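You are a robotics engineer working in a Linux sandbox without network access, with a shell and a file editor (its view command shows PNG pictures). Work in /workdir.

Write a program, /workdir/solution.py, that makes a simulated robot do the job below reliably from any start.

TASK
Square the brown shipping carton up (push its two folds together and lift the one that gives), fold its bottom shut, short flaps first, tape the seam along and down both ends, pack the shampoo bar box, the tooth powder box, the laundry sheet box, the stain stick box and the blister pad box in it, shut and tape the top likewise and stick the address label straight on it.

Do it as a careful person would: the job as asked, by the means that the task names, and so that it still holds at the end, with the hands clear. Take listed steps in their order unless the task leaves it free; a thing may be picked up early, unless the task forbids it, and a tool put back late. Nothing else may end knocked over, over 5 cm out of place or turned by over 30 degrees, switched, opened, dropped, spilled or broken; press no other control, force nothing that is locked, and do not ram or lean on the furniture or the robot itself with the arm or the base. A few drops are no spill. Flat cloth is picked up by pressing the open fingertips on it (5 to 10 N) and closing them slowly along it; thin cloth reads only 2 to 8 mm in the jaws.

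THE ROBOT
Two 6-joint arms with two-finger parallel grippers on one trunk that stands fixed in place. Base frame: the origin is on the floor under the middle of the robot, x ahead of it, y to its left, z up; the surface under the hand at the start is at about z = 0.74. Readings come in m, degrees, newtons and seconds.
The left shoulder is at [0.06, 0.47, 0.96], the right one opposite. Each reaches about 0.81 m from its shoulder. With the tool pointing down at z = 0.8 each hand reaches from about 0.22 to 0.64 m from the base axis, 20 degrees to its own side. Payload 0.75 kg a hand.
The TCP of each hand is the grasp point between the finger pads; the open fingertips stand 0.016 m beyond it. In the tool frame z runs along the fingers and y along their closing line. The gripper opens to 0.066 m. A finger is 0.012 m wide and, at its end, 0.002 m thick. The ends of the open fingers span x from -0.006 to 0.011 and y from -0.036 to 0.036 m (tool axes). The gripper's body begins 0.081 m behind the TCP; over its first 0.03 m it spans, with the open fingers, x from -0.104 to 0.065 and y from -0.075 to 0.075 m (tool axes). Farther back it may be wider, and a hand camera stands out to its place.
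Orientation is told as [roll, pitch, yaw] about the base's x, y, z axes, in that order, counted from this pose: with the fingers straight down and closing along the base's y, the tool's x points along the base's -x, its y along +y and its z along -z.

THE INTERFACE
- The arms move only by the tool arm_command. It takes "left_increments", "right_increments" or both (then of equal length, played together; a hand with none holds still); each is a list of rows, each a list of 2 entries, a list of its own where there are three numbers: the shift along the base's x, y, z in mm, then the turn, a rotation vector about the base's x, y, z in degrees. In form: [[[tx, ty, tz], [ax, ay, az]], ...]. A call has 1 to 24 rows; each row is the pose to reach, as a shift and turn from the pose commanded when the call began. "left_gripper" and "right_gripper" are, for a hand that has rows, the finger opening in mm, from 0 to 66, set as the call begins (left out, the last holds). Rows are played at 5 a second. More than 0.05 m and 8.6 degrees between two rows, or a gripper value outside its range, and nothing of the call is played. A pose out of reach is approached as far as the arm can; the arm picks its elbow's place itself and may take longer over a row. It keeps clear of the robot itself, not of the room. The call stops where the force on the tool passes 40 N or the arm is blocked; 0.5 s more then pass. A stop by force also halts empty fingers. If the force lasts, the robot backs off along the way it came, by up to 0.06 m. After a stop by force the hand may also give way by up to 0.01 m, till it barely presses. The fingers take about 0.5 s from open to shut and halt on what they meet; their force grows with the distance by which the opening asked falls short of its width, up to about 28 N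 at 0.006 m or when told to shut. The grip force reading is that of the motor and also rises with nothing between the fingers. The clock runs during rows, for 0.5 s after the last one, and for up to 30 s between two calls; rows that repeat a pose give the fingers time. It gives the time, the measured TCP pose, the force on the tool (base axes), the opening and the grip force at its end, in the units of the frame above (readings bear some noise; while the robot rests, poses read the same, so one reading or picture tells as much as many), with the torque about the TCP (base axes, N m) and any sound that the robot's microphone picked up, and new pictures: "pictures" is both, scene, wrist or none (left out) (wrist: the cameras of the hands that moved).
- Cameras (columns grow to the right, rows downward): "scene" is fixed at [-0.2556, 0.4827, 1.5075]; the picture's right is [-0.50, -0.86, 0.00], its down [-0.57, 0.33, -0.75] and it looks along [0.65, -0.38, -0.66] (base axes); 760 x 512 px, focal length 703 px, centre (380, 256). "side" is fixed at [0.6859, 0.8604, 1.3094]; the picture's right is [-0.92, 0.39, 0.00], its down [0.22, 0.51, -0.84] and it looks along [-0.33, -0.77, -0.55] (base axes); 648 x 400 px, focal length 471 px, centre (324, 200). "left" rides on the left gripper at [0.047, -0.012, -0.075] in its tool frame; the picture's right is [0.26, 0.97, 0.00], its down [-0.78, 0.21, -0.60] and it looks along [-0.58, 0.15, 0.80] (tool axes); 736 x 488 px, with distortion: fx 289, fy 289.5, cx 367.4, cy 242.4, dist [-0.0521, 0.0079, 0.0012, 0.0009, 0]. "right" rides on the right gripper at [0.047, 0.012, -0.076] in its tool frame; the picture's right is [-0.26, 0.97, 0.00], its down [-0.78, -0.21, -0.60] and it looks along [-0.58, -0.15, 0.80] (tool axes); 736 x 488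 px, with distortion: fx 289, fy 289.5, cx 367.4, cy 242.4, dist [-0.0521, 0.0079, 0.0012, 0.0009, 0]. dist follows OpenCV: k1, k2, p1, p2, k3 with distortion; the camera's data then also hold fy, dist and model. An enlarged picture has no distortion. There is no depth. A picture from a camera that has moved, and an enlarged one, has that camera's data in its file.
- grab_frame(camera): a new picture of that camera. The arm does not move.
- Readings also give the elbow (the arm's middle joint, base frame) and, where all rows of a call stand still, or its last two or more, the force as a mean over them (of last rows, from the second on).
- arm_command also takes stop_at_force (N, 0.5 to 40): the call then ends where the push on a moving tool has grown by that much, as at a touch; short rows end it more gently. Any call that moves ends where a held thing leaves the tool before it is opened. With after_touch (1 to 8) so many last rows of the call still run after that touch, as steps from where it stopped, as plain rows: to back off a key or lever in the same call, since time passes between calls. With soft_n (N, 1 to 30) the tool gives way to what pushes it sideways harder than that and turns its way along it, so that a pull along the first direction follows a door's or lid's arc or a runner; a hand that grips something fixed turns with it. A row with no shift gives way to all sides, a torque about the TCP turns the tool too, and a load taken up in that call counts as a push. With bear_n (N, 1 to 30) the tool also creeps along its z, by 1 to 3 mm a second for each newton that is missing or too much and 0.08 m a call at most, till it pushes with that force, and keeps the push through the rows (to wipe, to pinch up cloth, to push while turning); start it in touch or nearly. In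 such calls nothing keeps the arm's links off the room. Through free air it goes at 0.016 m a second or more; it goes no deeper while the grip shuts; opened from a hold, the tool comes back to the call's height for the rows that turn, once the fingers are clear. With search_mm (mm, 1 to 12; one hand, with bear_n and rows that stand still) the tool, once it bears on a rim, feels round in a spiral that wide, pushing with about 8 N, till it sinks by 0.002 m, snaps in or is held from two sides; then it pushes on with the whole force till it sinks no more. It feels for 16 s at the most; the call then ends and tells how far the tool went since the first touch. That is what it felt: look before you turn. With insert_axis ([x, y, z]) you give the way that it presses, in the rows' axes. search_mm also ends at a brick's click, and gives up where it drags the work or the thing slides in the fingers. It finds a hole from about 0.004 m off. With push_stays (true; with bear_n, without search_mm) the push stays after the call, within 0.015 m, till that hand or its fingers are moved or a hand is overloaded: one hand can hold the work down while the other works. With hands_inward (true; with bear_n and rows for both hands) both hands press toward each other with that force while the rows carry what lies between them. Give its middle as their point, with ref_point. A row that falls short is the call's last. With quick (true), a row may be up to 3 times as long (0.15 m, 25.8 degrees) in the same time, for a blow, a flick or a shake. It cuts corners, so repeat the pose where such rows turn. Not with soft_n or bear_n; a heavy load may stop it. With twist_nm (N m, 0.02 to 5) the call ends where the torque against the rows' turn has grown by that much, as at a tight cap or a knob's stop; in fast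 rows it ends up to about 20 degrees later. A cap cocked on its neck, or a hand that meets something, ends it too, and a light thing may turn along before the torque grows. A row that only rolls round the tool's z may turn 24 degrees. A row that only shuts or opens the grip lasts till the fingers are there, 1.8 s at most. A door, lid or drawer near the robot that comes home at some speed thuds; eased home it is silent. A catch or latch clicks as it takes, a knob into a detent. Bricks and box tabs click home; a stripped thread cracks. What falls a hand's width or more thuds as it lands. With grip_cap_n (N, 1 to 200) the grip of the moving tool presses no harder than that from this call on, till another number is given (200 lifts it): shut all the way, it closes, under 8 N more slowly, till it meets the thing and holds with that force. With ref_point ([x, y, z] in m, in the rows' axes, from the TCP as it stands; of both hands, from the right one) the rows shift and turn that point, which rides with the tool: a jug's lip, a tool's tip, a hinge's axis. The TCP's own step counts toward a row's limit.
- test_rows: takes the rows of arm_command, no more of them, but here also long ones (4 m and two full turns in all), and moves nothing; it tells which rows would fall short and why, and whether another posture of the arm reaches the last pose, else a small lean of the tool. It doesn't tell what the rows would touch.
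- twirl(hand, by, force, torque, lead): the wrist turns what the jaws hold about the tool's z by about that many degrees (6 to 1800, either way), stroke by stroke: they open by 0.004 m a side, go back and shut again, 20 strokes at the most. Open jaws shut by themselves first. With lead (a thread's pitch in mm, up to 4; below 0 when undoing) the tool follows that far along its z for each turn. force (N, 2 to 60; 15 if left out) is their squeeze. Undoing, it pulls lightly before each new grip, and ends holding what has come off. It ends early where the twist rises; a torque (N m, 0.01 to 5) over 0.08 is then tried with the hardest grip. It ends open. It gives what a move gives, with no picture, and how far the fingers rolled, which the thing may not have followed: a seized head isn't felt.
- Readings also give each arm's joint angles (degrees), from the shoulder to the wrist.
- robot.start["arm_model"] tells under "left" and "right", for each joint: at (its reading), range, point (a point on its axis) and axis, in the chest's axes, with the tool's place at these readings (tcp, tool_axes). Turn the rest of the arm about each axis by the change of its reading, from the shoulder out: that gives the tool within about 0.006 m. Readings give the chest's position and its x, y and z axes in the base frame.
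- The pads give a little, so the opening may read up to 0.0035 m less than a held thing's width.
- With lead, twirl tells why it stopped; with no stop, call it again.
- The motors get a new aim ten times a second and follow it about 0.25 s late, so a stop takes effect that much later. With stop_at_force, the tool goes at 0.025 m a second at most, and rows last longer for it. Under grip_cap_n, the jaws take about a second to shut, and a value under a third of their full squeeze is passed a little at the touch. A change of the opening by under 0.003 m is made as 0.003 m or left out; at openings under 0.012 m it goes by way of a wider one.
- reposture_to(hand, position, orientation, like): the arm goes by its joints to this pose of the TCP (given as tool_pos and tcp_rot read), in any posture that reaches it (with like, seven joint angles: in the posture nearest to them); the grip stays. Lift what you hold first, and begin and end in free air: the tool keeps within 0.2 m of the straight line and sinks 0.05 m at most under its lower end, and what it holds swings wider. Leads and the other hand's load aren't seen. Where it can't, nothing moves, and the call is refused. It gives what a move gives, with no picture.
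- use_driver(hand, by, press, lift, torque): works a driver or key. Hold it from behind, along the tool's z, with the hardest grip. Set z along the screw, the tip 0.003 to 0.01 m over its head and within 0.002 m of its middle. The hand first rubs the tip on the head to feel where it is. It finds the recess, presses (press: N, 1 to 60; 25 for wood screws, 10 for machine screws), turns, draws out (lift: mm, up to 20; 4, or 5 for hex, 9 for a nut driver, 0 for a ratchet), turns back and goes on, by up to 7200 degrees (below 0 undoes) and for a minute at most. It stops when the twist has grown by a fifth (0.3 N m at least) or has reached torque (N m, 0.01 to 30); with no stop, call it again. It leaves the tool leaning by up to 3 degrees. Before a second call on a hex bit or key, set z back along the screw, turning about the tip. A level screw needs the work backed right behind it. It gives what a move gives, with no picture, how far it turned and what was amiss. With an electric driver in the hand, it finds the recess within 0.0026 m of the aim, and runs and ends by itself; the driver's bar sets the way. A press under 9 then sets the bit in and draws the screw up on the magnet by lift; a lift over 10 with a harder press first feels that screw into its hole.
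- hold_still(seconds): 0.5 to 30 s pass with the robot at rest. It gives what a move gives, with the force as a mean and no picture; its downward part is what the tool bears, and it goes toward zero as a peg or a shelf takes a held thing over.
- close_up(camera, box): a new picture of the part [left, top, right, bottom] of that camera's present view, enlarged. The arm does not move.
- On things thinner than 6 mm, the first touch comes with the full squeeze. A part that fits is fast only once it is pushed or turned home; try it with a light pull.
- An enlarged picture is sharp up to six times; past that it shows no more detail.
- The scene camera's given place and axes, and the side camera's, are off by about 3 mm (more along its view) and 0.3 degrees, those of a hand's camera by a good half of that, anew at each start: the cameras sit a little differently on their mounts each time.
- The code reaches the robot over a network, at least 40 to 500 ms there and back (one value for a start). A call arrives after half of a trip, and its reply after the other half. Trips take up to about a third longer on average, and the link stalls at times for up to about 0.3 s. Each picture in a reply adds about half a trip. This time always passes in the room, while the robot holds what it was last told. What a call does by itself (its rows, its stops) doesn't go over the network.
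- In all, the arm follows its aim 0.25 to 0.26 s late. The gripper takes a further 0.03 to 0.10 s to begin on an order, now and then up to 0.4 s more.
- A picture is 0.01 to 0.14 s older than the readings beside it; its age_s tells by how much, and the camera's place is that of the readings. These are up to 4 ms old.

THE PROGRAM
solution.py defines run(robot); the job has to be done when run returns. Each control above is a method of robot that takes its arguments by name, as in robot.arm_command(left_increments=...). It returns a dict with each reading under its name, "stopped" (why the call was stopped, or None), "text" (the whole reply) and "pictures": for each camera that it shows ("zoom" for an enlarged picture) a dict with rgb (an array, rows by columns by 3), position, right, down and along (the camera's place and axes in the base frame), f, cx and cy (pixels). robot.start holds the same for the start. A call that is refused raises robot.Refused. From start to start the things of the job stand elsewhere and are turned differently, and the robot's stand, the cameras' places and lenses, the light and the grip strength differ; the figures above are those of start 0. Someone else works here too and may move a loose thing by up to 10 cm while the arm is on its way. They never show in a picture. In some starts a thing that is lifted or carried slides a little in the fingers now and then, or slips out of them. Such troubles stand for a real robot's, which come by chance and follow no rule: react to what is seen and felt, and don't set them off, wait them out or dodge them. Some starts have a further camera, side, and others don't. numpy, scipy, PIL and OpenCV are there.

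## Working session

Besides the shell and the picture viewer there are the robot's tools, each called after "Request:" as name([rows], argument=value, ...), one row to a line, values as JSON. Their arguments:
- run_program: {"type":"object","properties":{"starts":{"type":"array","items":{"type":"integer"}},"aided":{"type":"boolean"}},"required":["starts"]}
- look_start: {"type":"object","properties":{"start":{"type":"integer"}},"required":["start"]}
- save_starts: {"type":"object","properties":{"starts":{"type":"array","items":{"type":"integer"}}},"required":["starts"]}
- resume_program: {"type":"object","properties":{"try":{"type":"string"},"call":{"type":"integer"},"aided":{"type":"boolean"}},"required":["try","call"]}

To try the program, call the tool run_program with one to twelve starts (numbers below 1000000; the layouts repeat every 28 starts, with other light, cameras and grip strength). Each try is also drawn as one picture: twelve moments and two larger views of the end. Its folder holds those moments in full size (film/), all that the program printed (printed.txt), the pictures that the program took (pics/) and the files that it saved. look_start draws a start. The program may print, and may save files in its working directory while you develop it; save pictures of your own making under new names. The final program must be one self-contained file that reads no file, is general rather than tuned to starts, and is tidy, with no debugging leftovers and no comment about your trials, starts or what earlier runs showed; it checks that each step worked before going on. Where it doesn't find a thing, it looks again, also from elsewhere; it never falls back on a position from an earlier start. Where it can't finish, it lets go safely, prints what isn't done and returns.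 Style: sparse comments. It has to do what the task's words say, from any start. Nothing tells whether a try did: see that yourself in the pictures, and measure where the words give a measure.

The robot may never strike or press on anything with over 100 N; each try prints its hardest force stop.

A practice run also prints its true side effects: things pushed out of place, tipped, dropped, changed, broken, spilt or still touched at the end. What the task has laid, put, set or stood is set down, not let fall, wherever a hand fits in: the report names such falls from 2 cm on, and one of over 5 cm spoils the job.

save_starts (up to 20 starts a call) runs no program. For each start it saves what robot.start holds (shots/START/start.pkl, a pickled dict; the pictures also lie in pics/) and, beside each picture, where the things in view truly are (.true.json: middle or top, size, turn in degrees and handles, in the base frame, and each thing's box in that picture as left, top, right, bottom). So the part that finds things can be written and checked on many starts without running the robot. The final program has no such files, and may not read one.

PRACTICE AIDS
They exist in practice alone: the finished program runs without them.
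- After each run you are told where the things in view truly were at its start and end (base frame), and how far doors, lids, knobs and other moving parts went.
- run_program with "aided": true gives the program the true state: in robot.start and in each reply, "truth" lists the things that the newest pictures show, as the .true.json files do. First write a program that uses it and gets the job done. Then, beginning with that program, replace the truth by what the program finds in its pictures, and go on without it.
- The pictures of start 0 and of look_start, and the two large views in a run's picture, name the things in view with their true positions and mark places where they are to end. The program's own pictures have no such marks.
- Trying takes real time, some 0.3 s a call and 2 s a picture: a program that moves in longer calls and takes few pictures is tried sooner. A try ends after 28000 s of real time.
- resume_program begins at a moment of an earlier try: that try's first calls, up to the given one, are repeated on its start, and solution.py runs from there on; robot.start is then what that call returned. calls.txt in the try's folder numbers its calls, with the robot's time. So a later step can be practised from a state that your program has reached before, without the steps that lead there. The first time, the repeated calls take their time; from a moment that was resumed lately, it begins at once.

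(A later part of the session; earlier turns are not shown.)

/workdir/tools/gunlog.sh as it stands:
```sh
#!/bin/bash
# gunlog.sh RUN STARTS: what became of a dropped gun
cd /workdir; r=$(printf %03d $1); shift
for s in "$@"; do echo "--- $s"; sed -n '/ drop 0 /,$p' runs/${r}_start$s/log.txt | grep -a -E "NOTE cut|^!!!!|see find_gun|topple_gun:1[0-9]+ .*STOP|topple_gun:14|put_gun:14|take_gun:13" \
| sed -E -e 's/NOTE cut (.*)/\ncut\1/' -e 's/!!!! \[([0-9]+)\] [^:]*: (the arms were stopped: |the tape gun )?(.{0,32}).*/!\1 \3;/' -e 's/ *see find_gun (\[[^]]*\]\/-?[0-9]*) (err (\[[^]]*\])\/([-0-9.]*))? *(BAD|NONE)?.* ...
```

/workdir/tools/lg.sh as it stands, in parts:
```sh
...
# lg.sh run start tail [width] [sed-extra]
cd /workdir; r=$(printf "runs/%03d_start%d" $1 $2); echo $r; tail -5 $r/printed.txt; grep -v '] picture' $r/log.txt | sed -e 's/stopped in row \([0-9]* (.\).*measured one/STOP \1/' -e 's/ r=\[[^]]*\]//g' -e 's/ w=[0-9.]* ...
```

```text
truly, at the end (base frame, m): brown shipping carton middle [0.294, 0.004, 0.876], turned -81.0 degrees; shampoo bar box middle [0.466, 0.556, 0.757], turned 11.0 degrees; brown shipping carton inside top [0.38, 0.017, 0.921], turned -81.0 degrees; tooth powder box middle [0.243, 0.387, 0.758], turned -123.0 degrees; laundry sheet box middle [0.544, 0.458, 0.755], turned -2.0 degrees; stain stick box middle [0.423, 0.42, 0.756], turned 128.0 degrees; blister pad box middle [0.577, 0.256, 0.753], turned 100.0 degrees; address label middle [0.499, -0.502, 0.815], turned -112.0 degrees; brown shipping carton right bottom flap middle [0.392, -0.061, 0.925], turned to 87.5 degrees (shut 90.0, open 0.0); brown shipping carton right wall middle [0.398, -0.104, 0.876], turned to 89.8 degrees (shut 90.0, open 0.0); brown shipping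 carton front bottom flap middle [0.327, 0.009, 0.954], turned to 50.9 degrees (shut 90.0, open 0.0); brown shipping carton back bottom flap middle [0.432, 0.025, 0.954], turned to 51.7 degrees (shut 90.0, open 0.0); brown shipping carton left bottom flap middle [0.368, 0.095, 0.925], turned to 87.4 degrees (shut 90.0, open 0.0); brown shipping carton left wall middle [0.362, 0.137, 0.876], turned to 89.8 degrees (shut 90.0, open 0.0); brown shipping carton back wall middle [0.466, 0.03, 0.876], turned to 90.2 degrees (shut 90.0, open 0.0); brown shipping carton right top flap middle [0.398, -0.103, 0.787], turned to 1.4 degrees (shut 90.0, open 0.0)
truly, parts that move: brown shipping carton back wall turns from 90 (shut) to 0 (open) degrees: 178 at the start, 45 to 178 on the way, 90.2 at the end; brown shipping carton back bottom flap turns from 90 (shut) to 0 (open) degrees: 0 at the start, -8.6 to 90.3 on the way, 51.7 at the end; brown shipping carton back top flap turns from 90 (shut) to 0 (open) degrees: 0 at the start, 0 to 7.4 on the way, 6.5 at the end; brown shipping carton left wall turns from 90 (shut) to 0 (open) degrees: 2 at the start, 2 to 135 on the way, 89.8 at the end; brown shipping carton front bottom flap turns from 90 (shut) to 0 (open) degrees: 0 at the start, -4.4 to 90.3 on the way, 50.9 at the end; brown shipping carton left bottom flap turns from 90 (shut) to 0 (open) degrees: 0 at the start, 0 to 104.8 on the way, 87.4 at the end; brown shipping carton front top flap turns from 90 (shut) to 0 (open) degrees: 0 at the start, -5.7 to 1.4 on the way, -5.7 at the end; brown shipping carton left top flap turns from 90 (shut) to 0 (open) degrees: 0 at the start, 0 to 0.3 on the way, 0.3 at the end
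Gave up: something is in the right hand's way. Not done: drop 2

start 28: the program ran to its end; ended at 753 s after 424 calls; force stops 0; side effects: none; picture: runs/081_start28/film.png
truly, at the start (base frame, m): brown shipping carton middle [0.451, 0.082, 0.742], turned -99.0 degrees; shampoo bar box middle [0.273, 0.3, 0.757], turned -28.0 degrees; brown shipping carton inside top [0.407, 0.089, 0.828], turned -99.0 degrees; tooth powder box middle [0.384, 0.282, 0.758], turned -41.0 degrees; laundry sheet box middle [0.294, 0.47, 0.755], turned -89.0 degrees; stain stick box middle [0.493, 0.265, 0.756], turned -157.0 degrees; blister pad box middle [0.45, 0.438, 0.753], turned -33.0 degrees; address label middle [0.521, -0.453, 0.815], turned -78.0 degrees; brown shipping carton back bottom flap middle [0.333, -0.072, 0.752], turned to 0.0 degrees (shut 90.0, open 0.0); brown shipping carton right bottom flap middle [0.332, -0.107, 0.745], turned to -0.0 degrees (shut 90.0, open 0.0); brown shipping carton left bottom flap middle [0.368, 0.13, 0.749], turned to 0.0 degrees (shut 90.0, open 0.0); brown shipping carton back wall middle [0.426, -0.086, 0.752], turned to 178.0 degrees (shut 90.0, open 0.0); brown shipping carton right wall middle [0.421, -0.121, 0.745], turned to 2.0 degrees (shut 90.0, open 0.0); brown shipping carton front bottom flap middle [0.359, 0.096, 0.742], turned to 0.0 degrees (shut 90.0, open 0.0); brown shipping carton left wall middle [0.457, 0.117, 0.749], turned to 2.0 degrees (shut 90.0, open 0.0); brown shipping carton back top flap middle [0.519, -0.1, 0.752], turned to 0.0 degrees (shut 90.0, open 0.0)
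truly, at the end (base frame, m): brown shipping carton middle [0.195, 0.187, 0.876], turned -97.0 degrees; shampoo bar box middle [0.452, 0.608, 0.757], turned 18.0 degrees; brown shipping carton inside top [0.281, 0.176, 0.921], turned -97.0 degrees; tooth powder box middle [0.398, 0.348, 0.758], turned -45.0 degrees; laundry sheet box middle [0.294, 0.47, 0.755], turned -89.0 degrees; stain stick box middle [0.493, 0.265, 0.756], turned -157.0 degrees; blister pad box middle [0.45, 0.438, 0.753], turned -33.0 degrees; address label middle [0.521, -0.453, 0.815], turned -78.0 degrees; red tape gun middle [0.526, -0.295, 0.769], turned -2.0 degrees; label feeder middle [0.547, -0.447, 0.777], turned -78.0 degrees; brown shipping carton left bottom flap middle [0.292, 0.257, 0.924], turned to 88.8 degrees (shut 90.0, open 0.0); brown shipping carton left wall middle [0.296, 0.3, 0.876], turned to 91.8 degrees (shut 90.0, open 0.0); brown shipping carton front bottom flap middle [0.229, 0.183, 0.954], turned to 52.1 degrees (shut 90.0, open 0.0); brown shipping carton back bottom flap middle [0.334, 0.176, 0.953], turned to 52.8 degrees (shut 90.0, open 0.0); brown shipping carton left top flap middle [0.296, 0.3, 0.787], turned to 0.1 degrees (shut 90.0, open 0.0); brown shipping carton back wall middle [0.368, 0.171, 0.876], turned to 88.2 degrees (shut 90.0, open 0.0)
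truly, parts that move: brown shipping carton back bottom flap turns from 90 (shut) to 0 (open) degrees: 0 at the start, -9.1 to 90.3 on the way, 52.8 at the end; brown shipping carton right bottom flap turns from 90 (shut) to 0 (open) degrees: -0 at the start, -0 to 106.5 on the way, 88.8 at the end; brown shipping carton left bottom flap turns from 90 (shut) to 0 (open) degrees: 0 at the start, 0 to 103.7 on the way, 88.8 at the end; brown shipping carton back wall turns from 90 (shut) to 0 (open) degrees: 178 at the start, 45 to 178 on the way, 88.2 at the end; brown shipping carton right wall turns from 90 (shut) to 0 (open) degrees: 2 at the start, 2 to 135 on the way, 91.8 at the end; brown shipping carton front bottom flap turns from 90 (shut) to 0 (open) degrees: 0 at the start, -3.5 to 90.3 on the way, 52.1 at the end; brown shipping carton left wall turns from 90 (shut) to 0 (open) degrees: 2 at the start, 2 to 135 on the way, 91.8 at the end; brown shipping carton back top flap turns from 90 (shut) to 0 (open) degrees: 0 at the start, -0.2 to 1.1 on the way, 0.3 at the end

start 33: the program ran to its end; ended at 417 s after 283 calls; force stops 1, the hardest at 40 N; side effects: none; picture: runs/081_start33/film.png
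truly, at the start (base frame, m): brown shipping carton middle [0.361, 0.037, 0.742], turned -93.0 degrees; shampoo bar box middle [0.392, 0.432, 0.757], turned -22.0 degrees; brown shipping carton inside top [0.316, 0.04, 0.828], turned -93.0 degrees; tooth powder box middle [0.272, 0.453, 0.758], turned 14.0 degrees; laundry sheet box middle [0.365, 0.311, 0.755], turned 123.0 degrees; stain stick box middle [0.636, 0.083, 0.756], turned 31.0 degrees; blister pad box middle [0.552, 0.203, 0.753], turned -8.0 degrees; address label middle [0.627, -0.488, 0.815], turned -102.0 degrees; brown shipping carton back bottom flap middle [0.257, -0.127, 0.752], turned to 0.0 degrees (shut 90.0, open 0.0); brown shipping carton back wall middle [0.351, -0.132, 0.752], turned to 178.0 degrees (shut 90.0, open 0.0); brown shipping carton front bottom flap middle [0.267, 0.043, 0.742], turned to 0.0 degrees (shut 90.0, open 0.0); brown shipping carton left bottom flap middle [0.273, 0.078, 0.749], turned to 0.0 degrees (shut 90.0, open 0.0); brown shipping carton left wall middle [0.363, 0.072, 0.749], turned to 2.0 degrees (shut 90.0, open 0.0); brown shipping carton left top flap middle [0.452, 0.067, 0.749], turned to 0.0 degrees (shut 90.0, open 0.0); brown shipping carton back top flap middle [0.445, -0.138, 0.752], turned to 0.0 degrees (shut 90.0, open 0.0); brown shipping carton front top flap middle [0.454, 0.032, 0.742], turned to 0.0 degrees (shut 90.0, open 0.0)
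truly, at the end (base frame, m): brown shipping carton middle [0.291, 0.028, 0.876], turned -97.0 degrees; shampoo bar box middle [0.392, 0.432, 0.757], turned -22.0 degrees; brown shipping carton inside top [0.377, 0.017, 0.921], turned -97.0 degrees; tooth powder box middle [0.461, 0.587, 0.758], turned 40.0 degrees; laundry sheet box middle [0.537, 0.487, 0.755], turned 1.0 degrees; stain stick box middle [0.464, 0.285, 0.756], turned -24.0 degrees; blister pad box middle [0.498, 0.367, 0.753], turned 166.0 degrees; address label middle [0.627, -0.488, 0.815], turned -102.0 degrees; brown shipping carton right bottom flap middle [0.366, -0.059, 0.925], turned to 87.1 degrees (shut 90.0, open 0.0); brown shipping carton right wall middle [0.362, -0.102, 0.876], turned to 91.3 degrees (shut 90.0, open 0.0); brown shipping carton left bottom flap middle [0.388, 0.097, 0.929], turned to 81.7 degrees (shut 90.0, open 0.0); brown shipping carton left wall middle [0.393, 0.14, 0.876], turned to 91.3 degrees (shut 90.0, open 0.0); brown shipping carton front bottom flap middle [0.31, 0.026, 0.966], turned to 26.0 degrees (shut 90.0, open 0.0); brown shipping carton back bottom flap middle [0.487, 0.007, 0.963], turned to -32.9 degrees (shut 90.0, open 0.0); brown shipping carton right top flap middle [0.362, -0.102, 0.787], turned to -0.4 degrees (shut 90.0, open 0.0); red tape gun middle [0.406, -0.326, 0.769], turned 11.0 degrees
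truly, parts that move: brown shipping carton back bottom flap turns from 90 (shut) to 0 (open) degrees: 0 at the start, -64.4 to 2.4 on the way, -32.9 at the end; brown shipping carton back wall turns from 90 (shut) to 0 (open) degrees: 178 at the start, 45 to 178 on the way, 88.7 at the end; brown shipping carton front bottom flap turns from 90 (shut) to 0 (open) degrees: 0 at the start, -27.2 to 55.3 on the way, 26 at the end; brown shipping carton left bottom flap turns from 90 (shut) to 0 (open) degrees: 0 at the start, 0 to 97.7 on the way, 81.7 at the end; brown shipping carton left wall turns from 90 (shut) to 0 (open) degrees: 2 at the start, 2 to 135 on the way, 91.3 at the end; brown shipping carton left top flap turns from 90 (shut) to 0 (open) degrees: 0 at the start, 0 to 0.8 on the way, 0.8 at the end; brown shipping carton back top flap turns from 90 (shut) to 0 (open) degrees: 0 at the start, 0 to 2.3 on the way, 1.4 at the end; brown shipping carton front top flap turns from 90 (shut) to 0 (open) degrees: 0 at the start, -2.2 to 0 on the way, -0.3 at the end
Gave up: a long flap is caught behind the short ones. Not done: bend the bottom's long flaps in; shut the bottom; drop 0; drop 1; drop 2

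start 36: the program ran to its end; ended at 665 s after 410 calls; force stops 0; side effects: none; picture: runs/081_start36/film.png
truly, at the start (base frame, m): brown shipping carton middle [0.444, 0.15, 0.742], turned -113.0 degrees; shampoo bar box middle [0.274, 0.347, 0.757], turned -158.0 degrees; brown shipping carton inside top [0.403, 0.167, 0.828], turned -113.0 degrees; tooth powder box middle [0.365, 0.501, 0.758], turned 77.0 degrees; laundry sheet box middle [0.465, 0.393, 0.755], turned -105.0 degrees; stain stick box middle [0.63, 0.135, 0.756], turned -147.0 degrees; blister pad box middle [0.568, 0.437, 0.753], turned -170.0 degrees; address label middle [0.471, -0.408, 0.815], turned -109.0 degrees; brown shipping carton back bottom flap middle [0.291, 0.03, 0.752], turned to 0.0 degrees (shut 90.0, open 0.0); brown shipping carton right bottom flap middle [0.281, -0.004, 0.745], turned to -0.0 degrees (shut 90.0, open 0.0); brown shipping carton back wall middle [0.378, -0.007, 0.752], turned to 178.0 degrees (shut 90.0, open 0.0); brown shipping carton right wall middle [0.364, -0.039, 0.745], turned to 2.0 degrees (shut 90.0, open 0.0); brown shipping carton back top flap middle [0.464, -0.043, 0.752], turned to 0.0 degrees (shut 90.0, open 0.0); brown shipping carton right top flap middle [0.447, -0.074, 0.745], turned to -0.0 degrees (shut 90.0, open 0.0); brown shipping carton front bottom flap middle [0.357, 0.186, 0.742], turned to 0.0 degrees (shut 90.0, open 0.0); brown shipping carton left bottom flap middle [0.375, 0.217, 0.749], turned to 0.0 degrees (shut 90.0, open 0.0)
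truly, at the end (base frame, m): brown shipping carton middle [0.245, 0.166, 0.876], turned -81.0 degrees; shampoo bar box middle [0.274, 0.347, 0.757], turned -158.0 degrees; brown shipping carton inside top [0.33, 0.18, 0.921], turned -81.0 degrees; tooth powder box middle [0.365, 0.501, 0.758], turned 77.0 degrees; laundry sheet box middle [0.465, 0.393, 0.755], turned -105.0 degrees; stain stick box middle [0.47, 0.557, 0.756], turned 142.0 degrees; blister pad box middle [0.568, 0.437, 0.753], turned -170.0 degrees; address label middle [0.471, -0.408, 0.815], turned -109.0 degrees; red tape gun middle [0.474, -0.246, 0.769], turned -3.0 degrees; label feeder middle [0.495, -0.417, 0.777], turned -109.0 degrees; brown shipping carton left bottom flap middle [0.318, 0.258, 0.925], turned to 87.4 degrees (shut 90.0, open 0.0); brown shipping carton left wall middle [0.312, 0.3, 0.876], turned to 90.0 degrees (shut 90.0, open 0.0); brown shipping carton front bottom flap middle [0.278, 0.172, 0.954], turned to 51.4 degrees (shut 90.0, open 0.0); brown shipping carton right wall middle [0.349, 0.059, 0.876], turned to 90.0 degrees (shut 90.0, open 0.0); brown shipping carton back bottom flap middle [0.383, 0.188, 0.955], turned to 50.3 degrees (shut 90.0, open 0.0); brown shipping carton right top flap middle [0.349, 0.059, 0.787], turned to -0.2 degrees (shut 90.0, open 0.0)
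truly, parts that move: brown shipping carton back bottom flap turns from 90 (shut) to 0 (open) degrees: 0 at the start, -8.6 to 90.3 on the way, 50.3 at the end; brown shipping carton right bottom flap turns from 90 (shut) to 0 (open) degrees: -0 at the start, -0 to 106.1 on the way, 87.4 at the end; brown shipping carton back wall turns from 90 (shut) to 0 (open) degrees: 178 at the start, 45 to 178 on the way, 90 at the end; brown shipping carton right wall turns from 90 (shut) to 0 (open) degrees: 2 at the start, 2 to 135 on the way, 90 at the end; brown shipping carton back top flap turns from 90 (shut) to 0 (open) degrees: 0 at the start, -1.2 to 0.7 on the way, 0.2 at the end; brown shipping carton right top flap turns from 90 (shut) to 0 (open) degrees: -0 at the start, -0.2 to -0 on the way, -0.2 at the end; brown shipping carton front bottom flap turns from 90 (shut) to 0 (open) degrees: 0 at the start, -2.8 to 90.3 on the way, 51.4 at the end; brown shipping carton left bottom flap turns from 90 (shut) to 0 (open) degrees: 0 at the start, 0 to 106.1 on the way, 87.4 at the end

start 39: the program ran to its end; ended at 524 s after 348 calls; force stops 4, the hardest at 62 N; side effects: none; picture: runs/081_start39/film.png
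truly, at the start (base frame, m): brown shipping carton middle [0.503, 0.155, 0.742], turned -90.0 degrees; shampoo bar box middle [0.362, 0.343, 0.757], turned 88.0 degrees; brown shipping carton inside top [0.458, 0.155, 0.828], turned -90.0 degrees; tooth powder box middle [0.376, 0.525, 0.758], turned -56.0 degrees; laundry sheet box middle [0.483, 0.38, 0.755], turned -88.0 degrees; stain stick box middle [0.604, 0.411, 0.756], turned 93.0 degrees; blister pad box middle [0.733, 0.414, 0.753], turned -45.0 degrees; address label middle [0.613, -0.38, 0.815], turned -90.0 degrees; brown shipping carton back bottom flap middle [0.409, -0.015, 0.752], turned to 0.0 degrees (shut 90.0, open 0.0); brown shipping carton right bottom flap middle [0.413, -0.05, 0.745], turned to -0.0 degrees (shut 90.0, open 0.0); brown shipping carton left bottom flap middle [0.413, 0.19, 0.749], turned to 0.0 degrees (shut 90.0, open 0.0); brown shipping carton front bottom flap middle [0.409, 0.155, 0.742], turned to 0.0 degrees (shut 90.0, open 0.0); brown shipping carton back wall middle [0.503, -0.015, 0.752], turned to 178.0 degrees (shut 90.0, open 0.0); brown shipping carton right wall middle [0.503, -0.05, 0.745], turned to 2.0 degrees (shut 90.0, open 0.0); brown shipping carton left wall middle [0.503, 0.19, 0.749], turned to 2.0 degrees (shut 90.0, open 0.0); brown shipping carton back top flap middle [0.597, -0.015, 0.752], turned to 0.0 degrees (shut 90.0, open 0.0)
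truly, at the end (base frame, m): brown shipping carton middle [0.34, 0.013, 0.876], turned -87.0 degrees; shampoo bar box middle [0.362, 0.343, 0.757], turned 89.0 degrees; brown shipping carton inside top [0.427, 0.018, 0.921], turned -87.0 degrees; tooth powder box middle [0.376, 0.525, 0.758], turned -56.0 degrees; laundry sheet box middle [0.483, 0.38, 0.755], turned -88.0 degrees; stain stick box middle [0.604, 0.411, 0.756], turned 93.0 degrees; blister pad box middle [0.44, 0.644, 0.753], turned -2.0 degrees; address label middle [0.613, -0.381, 0.815], turned -90.0 degrees; brown shipping carton left bottom flap middle [0.423, 0.097, 0.925], turned to 87.5 degrees (shut 90.0, open 0.0); brown shipping carton left wall middle [0.421, 0.14, 0.876], turned to 89.9 degrees (shut 90.0, open 0.0); brown shipping carton front bottom flap middle [0.375, 0.015, 0.954], turned to 52.3 degrees (shut 90.0, open 0.0); brown shipping carton right wall middle [0.434, -0.104, 0.876], turned to 89.9 degrees (shut 90.0, open 0.0); brown shipping carton back bottom flap middle [0.48, 0.021, 0.954], turned to 52.3 degrees (shut 90.0, open 0.0); brown shipping carton right bottom flap middle [0.431, -0.061, 0.925], turned to 87.5 degrees (shut 90.0, open 0.0); label feeder middle [0.639, -0.381, 0.777], turned -90.0 degrees; red tape gun middle [0.594, -0.279, 0.769], turned 27.0 degrees
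truly, parts that move: brown shipping carton back bottom flap turns from 90 (shut) to 0 (open) degrees: 0 at the start, -10.2 to 90.3 on the way, 52.3 at the end; brown shipping carton right bottom flap turns from 90 (shut) to 0 (open) degrees: -0 at the start, -0 to 105.9 on the way, 87.5 at the end; brown shipping carton left bottom flap turns from 90 (shut) to 0 (open) degrees: 0 at the start, 0 to 105.3 on the way, 87.5 at the end; brown shipping carton front bottom flap turns from 90 (shut) to 0 (open) degrees: 0 at the start, -3.5 to 90.3 on the way, 52.3 at the end; brown shipping carton back wall turns from 90 (shut) to 0 (open) degrees: 178 at the start, 45 to 178 on the way, 90.1 at the end; brown shipping carton right wall turns from 90 (shut) to 0 (open) degrees: 2 at the start, 2 to 135 on the way, 89.9 at the end; brown shipping carton left wall turns from 90 (shut) to 0 (open) degrees: 2 at the start, 2 to 135 on the way, 89.9 at the end; brown shipping carton back top flap turns from 90 (shut) to 0 (open) degrees: 0 at the start, -0.7 to 1.6 on the way, 1.3 at the end
Gave up: the arms were stopped: stopped in row 3 (right hand): the force on the tool passed its limit at 62 N (the readings are from after the stop); the commanded pose is now the measured one. Not done: drop 1; drop 2
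```

```bash
cd /workdir; tools/gunlog.sh 81 47 37 52 45 41 42 28 36 39 | cut -c1-700; cat src/k_fold.py
```

```text
--- 47

cut(8,6) [644,-160,769]/14 @205 [514,-291,769]/20 PUT 
cut(8,6) [641,-162,769]/14 @263 [541,-288,769]/23 !294 stopped in row 2 (right hand): t; [541,-288,769]/23 !325 stopped in row 3 (right hand): t; [541,-288,769]/23 !356 stopped in row 3 (right hand): t; [541,-288,769]/23 !387 stopped in row 3 (right hand): t; 
--- 37

cut(8,6) [572,-255,769]/8 @178 [501,-361,769]/23 PUT 
cut(8,4) [571,-257,769]/7 @236 [511,-302,769]/2 PUT 
cut(12,3) [570,-257,769]/7 @295 [580,-158,767]/-105 !324 something is in the right hand's; [580,-158,767]/-105 !352 something is in the right hand's; [580,-158,767]/-105 !380 something is in the right hand's; [580,-158,767]/-105 !408 something is in the right hand's; 
--- 52

cut(8,5) [422,-338,769]/10 @217 [453,-383,769]/37 PUT 
cut(8,8) [421,-339,769]/9 @275 [401,-268,767]/40 [398,-265,767]/40 !322 stopped in row 11 (right hand): ; !329 slipped out; [486,-167,767]/-6 !357 something is in the right hand's; [486,-167,767]/-6 !385 something is in the right hand's; 
--- 45

cut(8,5) [368,-299,769]/-2 @181 [363,-365,769]/22 PUT 
cut(8,6) [371,-303,769]/-2 @239 [335,-369,769]/9 PUT 
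cut(12,8) [368,-301,769]/-2 @299 [424,-116,767]/-69 !331 the jaws missed the gun's handle; [424,-119,769]/-69BAD !363 the jaws missed the gun's handle; [424,-119,769]/-69 [424,-119,769]/-69BAD !395 the jaws missed the gun's handle; [426,-119,769]/-73BAD [426,-119,769]/-73 !425 has been moved; 
--- 41

cut(8,6) [455,-538,769]/12 @288 [409,-578,769]/40 PUT 
cut(8,7) [447,-539,769]/12 @346 [418,-574,769]/2 PUT 
cut(12,4) [448,-540,769]/12 @405 [387,-183,767]/2 PUT 
--- 42

cut(8,6) [380,-308,769]/19 @195 [398,-399,769]/29 !228 stopped in row 5 (right hand): t; [391,-412,769]/32 PUT 
cut(8,8) [378,-310,769]/18 @286 [331,-219,767]/18 PUT 
cut(12,2) [377,-316,769]/21 @347 [439,-218,767]/-25 !375 something is in the right hand's; [439,-218,767]/-25 !403 something is in the right hand's; [439,-218,767]/-25 [439,-218,767]/-25NONE [439,-218,767]/-25 !439 something is in the right hand's; [439,-218,767]/-25 !467 something is in the right hand's; 
--- 28

cut(8,4) [509,-310,769]/-3 @179 [326,-335,769]/8 PUT 
cut(8,4) [525,-304,769]/-3 @236 [332,-317,769]/-7 PUT 
cut(12,8) [525,-301,769]/-2 @296 [477,-228,1126]/43BAD !338 stopped in row 12 (right hand): ; [452,-267,767]/-38 !381 stopped in row 14 (right hand): ; [520,-306,769]/-13 PUT 
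--- 36

cut(8,5) [474,-244,769]/-3 @189 [482,-296,769]/0 PUT 
cut(8,7) [477,-248,769]/-3 @247 [513,-287,769]/-26 PUT 
cut(12,7) [474,-249,769]/-3 @307 [441,-188,767]/-1 [440,-183,768]/-1 !349 stopped in row 11 (right hand): ; [588,-305,827]/-61 [481,-273,769]/-25 PUT 
--- 39

cut(8,6) [516,-244,769]/10 @160 [552,-297,769]/32 PUT 
cut(8,7) [515,-248,769]/10 @218 [593,-282,769]/27 !249 stopped in row 3 (right hand): t; [593,-282,769]/27 !280 stopped in row 4 (right hand): t; [593,-282,769]/27 !311 stopped in row 4 (right hand): t; [593,-282,769]/27 !342 stopped in row 3 (right hand): t; 
def on_short_flaps(carton, angle, out=0.0, up=0.0):
    """Each hand's lower pad against a short flap."""
    return [tip_at(carton.flap(k, angle) @ vec(0, CARD + out, 0.062) + up * Z,
                   hand(heading(-carton.hinge(k).R[:, 1]), 62, 90), y=-0.016) for k in (LEFT, RIGHT)]


def across_corners(carton, roll, jaws, up=(0, 0), along=0.085):
    """Each hand's jaws round one end of a long flap, the lower finger lying on the short flap."""
    return [carton.hinge(k) @ tip_at(vec(-along, -0.05, h - 0.004), hand(0, 30, roll + flip), y=side * jaws / 2)
            for k, flip, side, h in zip((BACK, FRONT), (180, 0), (1, -1), np.zeros(2) + up)]


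def on_long_flaps(carton, angle, out=0.0, up=0.0):
    return [tip_at(carton.flap(k, angle) @ vec(-0.012, CARD + out + 0.005 * sincos(angle)[1], 0.066) + up * Z,
                   hand(carton.yaw + turn, 47, 180)) for k, turn in ((BACK, -8), (FRONT, 168))]


def astride_seam(carton, along, up=0.0):
    return tip_at(carton.pose @ vec(along, 0, TOP + up), hand(carton.yaw, 47, 180), -0.0025)


class Folding(Squaring):
    def fold_short(self):
        tube = self.carton
        squarer = lambda angle: tube.but(corner=np.interp(angle, [15, 60], [tube.corner, 88]))
        at = lambda angle, **where: on_short_flaps(squarer(angle), angle, **where)
        self.touch_with((0.0025, 0, 0.016))
        self.swing(*at(0, out=0.016, up=0.06), grip=each(32))
        self.move(*at(0, out=0.016), speed=0.08)
        self.both([at(angle) for angle in (0, 15, 30, 45, 60)], speed=0.04)
        self.both([at(angle) for angle in (80, 100, 112)], speed=0.06, rest=3)
        self.both([at(90), at(60), at(60, up=0.09)], speed=0.1)
        self.see_carton(tube.but(corner=88, upper=SHORT_IN), flaps=(4, 12, 4, 12))
        if self.carton.upper[[LEFT, RIGHT]].min() < 30:
            raise Trouble("a short flap stands up")

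    def break_long(self):
        """Hold the short flaps down and bend the long flaps in over their edges."""
        carton = self.carton
        at = partial(across_corners, carton)
        self.touch_with((0.0025, 0.033, 0.016), (0.0025, -0.033, 0.016))
        self.swing(*at(10, 0.066, 0.1), grip=each(66))
        self.settle(self.left, self.right, within=0.002)
        self.both([at(10, 0.066, 0.04), at(10, 0.066, 0.01)], speed=0.08)
        self.move(*at(22, 0.066, -0.004), push=each(-14 * Z), speed=0.03)
        up = vec(self.left.tip[2], self.right.tip[2]) - carton.pose.p[2] - HALF_SHORT
        for rolls in ((22, 35, 50), (60, 72), (84, 96)):
            self.both([at(roll, 0.066, up) for roll in rolls], turn=25)
        for jaws in (56, 46):
            self.both([at(96, jaws / 1000, up)], grip=each(jaws), rest=4)
        self.both([at(80, 0.066, up + 0.004)], grip=each(66), push=each(0))
        self.both([at(70, 0.066, up + 0.008, 0.1), at(70, 0.066, up + 0.02, 0.14), at(70, 0.066, 0.06, 0.175)], speed=0.08)
        self.see_carton(carton.but(upper=LONG_IN), flaps=(15, 8, 15, 8))
        if self.carton.upper[[FRONT, BACK]].min() < 20:
            raise Trouble("a long flap is caught behind the short ones")

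    def shut_long(self):
        """Push the long flaps down. The left hand stays on the seam."""
        carton = self.carton
        at = partial(on_long_flaps, carton)
        self.touch_with((0.0025, 0, 0.016))
        self.swing(*at(32, out=0.018, up=0.05), grip=each(0))
        self.move(*at(32, out=0.018), speed=0.1)
        self.both([at(angle) for angle in (32, 45, 60, 78, 93)], speed=0.05)
        self.left.point = vec(-0.0025, 0, 0.016)
        way = [astride_seam(carton, along, up) for along, up in ((-0.04, 0.006), (-0.08, 0.006), (-0.08, 0))]
        self.move(way, grip={"left": 50}, speed=0.05)
        self.move(push={"left": -20 * Z})
        self.move(right=self.right.goal.moved(0.08 * Z + 0.04 * carton.pose.R[:, 0]))
        if self.left.tip[2] > carton.pose.p[2] + TOP + 0.01:
            raise Trouble("the long flaps don't go down")
        self.carton = carton.but(corner=90, upper=SHUT)
        eye = carton.pose.p + (-0.06, -0.28, 0.21)
        self.swing(right=self.facing(self.right, eye, carton.pose.p), grip={"right": 66}, rest=1)
        self.glance()

    def hold_seam(self):
        self.left.point = vec(-0.0025, 0, 0.016)
        self.swing(astride_seam(self.carton, -0.08, 0.05), grip={"left": 56})
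        self.move(astride_seam(self.carton, -0.08), speed=0.06)
        self.move(push={"left": -20 * Z})

    def leave_seam(self):
        self.move(push={"left": 0})
        self.move(self.left.goal.moved(0.08 * Z))
```

```bash
cd /workdir; sed -n '/5 fold the/,$p' runs/081_start33/log.txt | grep -a -v "back_off\|open_free" | sed -e 's/ r=\[[^]]*\]//g' -e 's/ q=\[[^]]*\]//g' -e 's/ w=[0-9.]*//g' | cut -c1-230 | head -48
```

```text
==== [174] 5 fold the bottom's short flaps t=264 rt=647
[176] fold_short:5  | l [359 127 1068] d=[1.0 -1.0 0.1] F=[-6 4 -3] | r [363 -138 1068] d=[2.0 0.6 0.9] F=[-4 -4 -3] # f=0/0/1/-0 c=72 C=[279 18 876]/-88/90
[177] fold_short:6  | l [357 127 1008] d=[-1.3 -0.9 0.1] F=[0 0 4] | r [361 -138 1009] d=[0.4 0.7 0.9] F=[0 0 3] # f=0/0/1/-0 c=72 C=[279 18 876]/-88/90
[178] fold_short:7  | l [366 65 987] d=[13.0 9.2 6.9] F=[-2 9 12] | r [383 -79 989] d=[17.3 -11.8 8.9] F=[-5 -13 6] # f=-10/47/-14/38 c=74 C=[272 -1 876]/-80/90
[179] fold_short:8  | l [380 53 965] d=[27.1 4.2 39.0] F=[4 4 29] | r [394 -67 966] d=[28.2 -7.2 40.8] F=[3 -7 35] # f=-27/71/-32/68 c=77 C=[284 -5 876]/-80/90
[180] fold_short:9  | l [357 57 1069] d=[3.7 1.2 -0.9] F=[-2 3 -4] | r [367 -68 1069] d=[1.6 -1.0 -1.0] F=[-3 -3 -4] # f=-11/36/-14/34 c=79 C=[263 -5 876]/-80/90
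[181] see_carton:2  | l [300 274 1086] d=[0.9 -0.8 -1.2] F=[5 -1 3] | r [300 -287 1088] d=[0.7 -1.4 0.6] F=[6 2 0] # f=-11/36/-14/34 c=79 C=[263 -5 876]/-80/90
  see find_carton [346, -8, 876]/-80  NONE 1.0s
[186] see_carton:2  | l [369 303 1136] d=[0.2 -1.5 -1.0] F=[-6 0 -4] | r [369 -315 1137] d=[-0.1 0.2 0.4] F=[-8 1 -3] # f=-11/36/-14/34 c=79 C=[263 -5 876]/-80/90
  see find_carton [346, -8, 876]/-80 err [0.1, 1.1, 0.7]/-0.1 corner 83(79) flaps [-9, 37, -2, 56]([-11, 36, -14, 34])  1.1s
==== [190] 6 bend the bottom's long flaps in t=291 rt=717
[192] break_long:5  | l [399 91 1034] d=[1.7 0.6 -0.8] F=[1 1 3] | r [295 -101 1040] d=[-0.1 0.8 1.3] F=[4 4 0] # f=-11/36/-14/34 c=79 C=[263 -5 876]/-80/90
[193] break_long:7  | l [409 95 958] d=[11.7 4.9 12.8] F=[1 5 14] | r [296 -96 964] d=[0.1 5.1 14.4] F=[-1 -3 17] # f=-13/63/-64/35 c=69 C=[245 -4 876]/-72/91
[194] break_long:8  | l [414 94 960] d=[17.1 7.3 23.7] F=[4 3 24] | r [297 -93 969] d=[-0.1 4.7 28.6] F=[-11 -16 34] # f=-12/64/-63/35 c=69 C=[244 -5 876]/-73/91
[195] break_long:11 stopped in row 3 (right hand): the arm was blocked (hand on something outside); the commanded pose is now the measured one | l [412 98 960] d=[-0.0 -0.0 -0.0] F=[0 0 4] | r [296 -96 969] d=[-0.0 -0.0 -0.0] F=[2
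!!!! [195] bend the bottom's long flaps in: the arms were stopped: stopped in row 3 (right hand): the arm was blocked (hand on something outside); the commanded pose is now the measured one
==== [195] 6 recover t=305 rt=740
[201] see_carton:2  | l [287 272 1087] d=[0.5 -1.0 0.4] F=[5 -1 1] | r [285 -286 1087] d=[-1.0 0.7 0.2] F=[6 2 2] # f=-11/36/-33/33 c=69 C=[250 39 876]/-78/90
  see find_carton [333, 25, 876]/-78 err [-0.4, -0.3, 0.8]/-0.4 corner 70(69) flaps [-9, 37, -32, 51]([-11, 36, -33, 33])  1.6s
==== [205] 6 bend the bottom's long flaps in t=312 rt=765
[206] break_long:5  | l [381 105 1033] d=[0.2 0.9 -1.4] F=[-6 4 -1] | r [285 -51 1039] d=[0.2 1.3 0.1] F=[-5 -6 -1] # f=-11/36/-33/33 c=69 C=[250 39 876]/-78/90
[207] break_long:7  | l [389 101 975] d=[8.2 -3.6 30.6] F=[-1 0 24] | r [281 -46 961] d=[-4.0 6.1 12.3] F=[-1 -1 14] # f=-25/68/-36/63 c=76 C=[257 44 876]/-75/90
[208] break_long:8 stopped in row 6 (left hand): the force on the tool passed its limit at 40 N (the readings are from after the stop); the commanded pose is now the measured one | l [393 102 978] d=[-0.0 -0.0 -0.0] F=[1 0 0] | r 
!!!! [208] bend the bottom's long flaps in: the arms were stopped: stopped in row 6 (left hand): the force on the tool passed its limit at 40 N (the readings are from after the stop); the commanded pose is now the measured one
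==== [208] 6 recover t=321 rt=783
[214] see_carton:2  | l [271 300 1085] d=[-1.4 -4.8 -1.8] F=[5 -2 1] | r [272 -254 1089] d=[-0.1 1.4 1.7] F=[5 4 2] # f=-11/38/-33/34 c=81 C=[257 44 876]/-77/90
  see find_carton [341, 48, 876]/-77 err [-0.3, 1.1, 0.7]/-0.5 corner 79(81) flaps [-10, 39, -32, 51]([-11, 38, -33, 34])  1.3s
==== [218] 6 bend the bottom's long flaps in t=328 rt=806
[219] break_long:5  | l [388 141 1033] d=[-0.4 -2.1 -1.2] F=[-6 3 0] | r [292 -40 1041] d=[-1.7 1.0 2.0] F=[-5 -5 -2] # f=-11/38/-33/34 c=81 C=[257 44 876]/-77/90
[220] break_long:6  | l [388 143 1035] d=[-0.3 -0.0 0.2] F=[8 -4 -1] | r [293 -40 1040] d=[0.2 1.6 0.5] F=[0 0 3] # f=-11/38/-33/34 c=81 C=[257 44 876]/-77/90
[221] break_long:7  | l [391 140 961] d=[2.6 -3.6 15.8] F=[-2 2 16] | r [297 -40 957] d=[3.3 1.3 7.8] F=[1 -1 9] # f=-16/76/-37/65 c=81 C=[266 44 876]/-77/90
[222] break_long:8  | l [398 137 969] d=[9.4 -2.3 32.6] F=[1 2 36] | r [302 -37 963] d=[6.6 0.4 22.7] F=[-3 -10 25] # f=-15/77/-36/65 c=82 C=[270 44 876]/-77/90
[223] break_long:11  | l [382 136 973] d=[1.0 4.7 -11.1] F=[2 0 0] | r [302 -33 971] d=[-1.9 -3.1 -7.9] F=[-5 -7 3] # f=7/85/-33/76 c=89 C=[264 39 876]/-79/90
[224] break_long:11  | l [376 132 978] d=[4.0 7.0 -12.0] F=[7 -1 0] | r [310 -27 975] d=[-4.2 -2.3 -8.1] F=[-8 -9 3] # f=14/84/-33/76 c=91 C=[275 38 876]/-77/90
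[225] break_long:11 stopped in row 6 (right hand): the arm was blocked (hand on something outside); the commanded pose is now the measured one | l [366 133 978] d=[-0.0 -0.0 -0.0] F=[-2 1 0] | r [313 -18 977] d=[-0.0 -0.0 -0.0] F=
!!!! [225] bend the bottom's long flaps in: the arms were stopped: stopped in row 6 (right hand): the arm was blocked (hand on something outside); the commanded pose is now the measured one
==== [225] 6 recover t=343 rt=840
[231] see_carton:2  | l [279 326 1085] d=[-2.3 -3.4 -1.7] F=[6 -1 2] | r [278 -230 1088] d=[-2.8 0.6 0.7] F=[6 4 2] # f=1/48/-32/44 c=88 C=[256 38 876]/-92/90
  see find_carton [340, 30, 876]/-92 err [-0.9, 8.9, 1.0]/0.0 corner 83(88) flaps [1, 28, -33, 49]([1, 48, -32, 44])  1.6s
==== [235] 6 bend the bottom's long flaps in t=351 rt=865
[236] break_long:5  | l [407 121 1035] d=[-2.1 -1.8 0.8] F=[-6 5 0] | r [267 -43 1038] d=[-2.0 -0.4 -1.4] F=[0 -1 3] # f=1/48/-32/44 c=88 C=[256 38 876]/-92/90
[237] break_long:6  | l [410 123 1034] d=[0.9 0.7 -1.0] F=[-7 3 -1] | r [270 -42 1041] d=[1.8 0.7 1.7] F=[-3 -4 -1] # f=1/48/-32/44 c=88 C=[256 38 876]/-92/90
[238] break_long:7  | l [412 122 955] d=[2.3 -0.8 10.3] F=[1 1 10] | r [270 -42 955] d=[1.6 0.6 5.7] F=[1 0 6] # f=1/80/-43/65 c=88 C=[256 38 876]/-93/90
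[239] break_long:8  | l [412 119 948] d=[4.3 0.3 11.5] F=[3 1 20] | r [272 -41 946] d=[0.3 -0.9 5.3] F=[-1 -2 14] # f=1/104/-47/94 c=88 C=[256 38 876]/-93/90
[240] break_long:11  | l [397 112 961] d=[-2.1 -0.3 -0.4] F=[2 0 10] | r [283 -34 960] d=[0.7 -0.1 1.4] F=[0 -3 9] # f=13/98/-33/92 c=88 C=[254 38 876]/-93/90
[241] break_long:11  | l [389 110 965] d=[-0.1 0.4 -2.2] F=[6 -1 6] | r [289 -30 965] d=[-4.0 1.7 2.0] F=[-4 -5 11] # f=26/96/-33/94 c=88 C=[257 39 876]/-93/90
[242] break_long:11  | l [375 110 964] d=[-0.2 1.0 -5.0] F=[7 -4 4] | r [297 -29 963] d=[-9.7 3.1 -0.3] F=[-5 -4 8] # f=43/98/-33/98 c=88 C=[259 39 876]/-93/90
[243] break_long:13  | l [374 111 962] d=[-1.8 -0.4 -2.5] F=[2 -3 7] | r [298 -29 962] d=[-8.9 5.5 2.9] F=[1 7 9] # f=47/94/-33/94 c=88 C=[258 39 876]/-93/90
```

```bash
cd /workdir; sed -n '/3 square/,/5 fold the/p' runs/081_start33/log.txt | grep -a -v "back_off\|open_free" | sed -e 's/ r=\[[^]]*\]//g' -e 's/ q=\[[^]]*\]//g' -e 's/ w=[0-9.]*//g' -e 's/| l [^#]*#/#/' -e 's/| r [^#]*#/#/'| cut -c1-150 | tail -32; for d in runs/07[6-9]_start* runs/081_start* runs/07[0-2]_start*; do grep -a -A4 "5 fold the" $d/log.txt | head -5 | grep -a -o "# f=[^ ]* c=[0-9]*" | sed -n '2,4p' | tr '\n' ' ' | sed "s|^|${d#runs/} |"; echo; done | grep "#" | cut -c1-120 | sort -t= -k3 -n | head -24
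```

```text
[138] prise:3  # f=0/0/0/0 c=2 C=[373 86 746]/-90/2
[139] prise:8  # f=0/0/0/0 c=2 C=[373 86 742]/-91/0
[140] prise:9  # f=0/0/0/0 c=2 C=[373 86 742]/-91/0
[141] prise:9  # f=0/0/0/0 c=2 C=[373 86 742]/-91/0
[142] prise:10  # f=0/0/0/0 c=2 C=[374 86 742]/-91/0
[143] prise:11  # f=0/0/0/0 c=2 C=[374 84 742]/-90/0
[144] prise:15  # f=0/0/0/0 c=10 C=[375 83 742]/-90/0
[145] prise:17  # f=0/0/0/0 c=32 C=[374 83 742]/-90/0
[146] raise_wall:8  # f=0/0/0/0 c=32 C=[373 83 743]/-90/0
[147] raise_wall:11  # f=0/0/0/0 c=46 C=[375 58 744]/-90/1
[148] raise_wall:11  # f=0/0/0/0 c=86 C=[376 -46 746]/-90/2
[149] raise_wall:15  # f=0/0/0/0 c=87 C=[375 -47 746]/-90/2
[150] raise_wall:16  # f=0/0/0/0 c=87 C=[375 -47 746]/-90/2
[151] raise_wall:19  # f=0/0/0/0 c=88 C=[375 -47 746]/-90/2
[152] raise_wall:20  # f=0/0/0/0 c=86 C=[375 -47 742]/-90/0
[153] raise_wall:21  # f=0/0/0/0 c=86 C=[375 -47 742]/-90/0
[154] raise_wall:23  # f=0/0/0/0 c=135 C=[379 -35 742]/-90/0
[155] raise_wall:24  # f=0/0/0/0 c=76 C=[375 -41 742]/-90/0
[156] raise_wall:25  # f=0/0/0/0 c=72 C=[375 -41 742]/-90/0
[157] see_carton:2  # f=0/0/0/0 c=72 C=[375 -41 742]/-90/0
  see find_carton [372, -69, 825]/-90 err [-0.2, -0.1, -0.8]/-0.0 corner 71(72) flaps [0, 0, 1, 0]([0, 0, 0, 0])  0.3s
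==== [161] 4 stand it on end t=239 rt=592
[163] stand:12  # f=0/0/0/0 c=72 C=[375 -41 742]/-90/0
[164] stand:13  # f=0/0/0/0 c=72 C=[375 -41 742]/-90/0
[165] stand:14  # f=0/0/-10/0 c=62 C=[364 -19 750]/-92/5
[166] stand:22  # f=0/0/-3/0 c=71 C=[219 23 903]/-90/80
[167] stand:23  # f=0/0/2/0 c=72 C=[285 23 886]/-89/93
[168] stand:24  # f=0/0/1/-0 c=72 C=[279 18 876]/-88/90
[169] stand:25  # f=0/0/1/-0 c=72 C=[279 18 876]/-88/90
[170] see_carton:2  # f=0/0/1/-0 c=72 C=[279 18 876]/-88/90
  see find_carton [360, -8, 876]/-88 err [-0.5, 2.3, 0.9]/-0.2 corner 70(72) flaps [0, 2, 2, -1]([0, 0, 1, 0])  0.3s
==== [174] 5 fold the bottom's short flaps t=264 rt=647
079_start28 # f=0/-0/1/0 c=72 # f=-3/54/-3/54 c=85 # f=-2/106/-1/106 c=88 
079_start29 # f=0/-0/1/0 c=72 # f=-4/54/-6/48 c=83 # f=-1/107/-2/103 c=88 
079_start45 # f=-0/0/-0/0 c=72 # f=-3/53/-4/49 c=84 # f=-1/107/-2/105 c=88 
079_start52 # f=-0/0/0/0 c=72 # f=-4/52/-4/52 c=84 # f=-1/105/-2/104 c=88 
081_start33 # f=0/0/1/-0 c=72 # f=-10/47/-14/38 c=74 # f=-27/71/-32/68 c=77 
081_start42 # f=0/-0/0/0 c=72 # f=-4/55/-6/51 c=84 # f=-1/104/-2/105 c=88 
081_start45 # f=0/-0/0/0 c=72 # f=-4/54/-4/49 c=84 # f=-1/106/-2/106 c=88 
081_start52 # f=0/0/0/0 c=72 # f=-6/52/-7/47 c=82 # f=-2/106/-2/102 c=88 
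079_start37 # f=0/-0/0/0 c=73 # f=-6/51/-7/46 c=82 # f=-1/106/-1/103 c=88 
079_start41 # f=0/-0/0/0 c=73 # f=-4/52/-3/53 c=85 # f=-1/104/-1/107 c=88 
079_start42 # f=0/0/1/0 c=73 # f=-5/54/-6/52 c=84 # f=-1/105/-1/103 c=88 
079_start54 # f=0/-0/1/0 c=73 # f=-4/52/-4/50 c=84 # f=-2/106/-1/106 c=88 
081_start28 # f=0/-0/1/0 c=73 # f=-4/53/-3/54 c=85 # f=-2/106/-1/104 c=88 
081_start36 # f=0/-0/0/0 c=73 # f=-3/54/-4/50 c=85 # f=-2/106/-2/106 c=88 
081_start37 # f=0/-0/0/0 c=73 # f=-5/52/-6/47 c=83 # f=-1/106/-2/103 c=88 
081_start39 # f=0/-0/1/0 c=73 # f=-4/53/-3/53 c=85 # f=-2/106/-2/105 c=88 
081_start41 # f=0/-0/0/0 c=73 # f=-3/52/-3/53 c=85 # f=-1/105/-2/108 c=88 
081_start47 # f=0/-1/1/-0 c=73 # f=-5/50/-6/46 c=82 # f=-2/106/-1/103 c=88 
079_start30 # f=0/0/0/0 c=74 # f=-4/54/-4/54 c=85 # f=-1/105/-2/107 c=88 
079_start47 # f=0/-1/-1/-0 c=76 # f=-4/52/-5/47 c=84 # f=-2/106/-2/105 c=88 grep: runs/076_start731125/log.txt: No such file or directory
```

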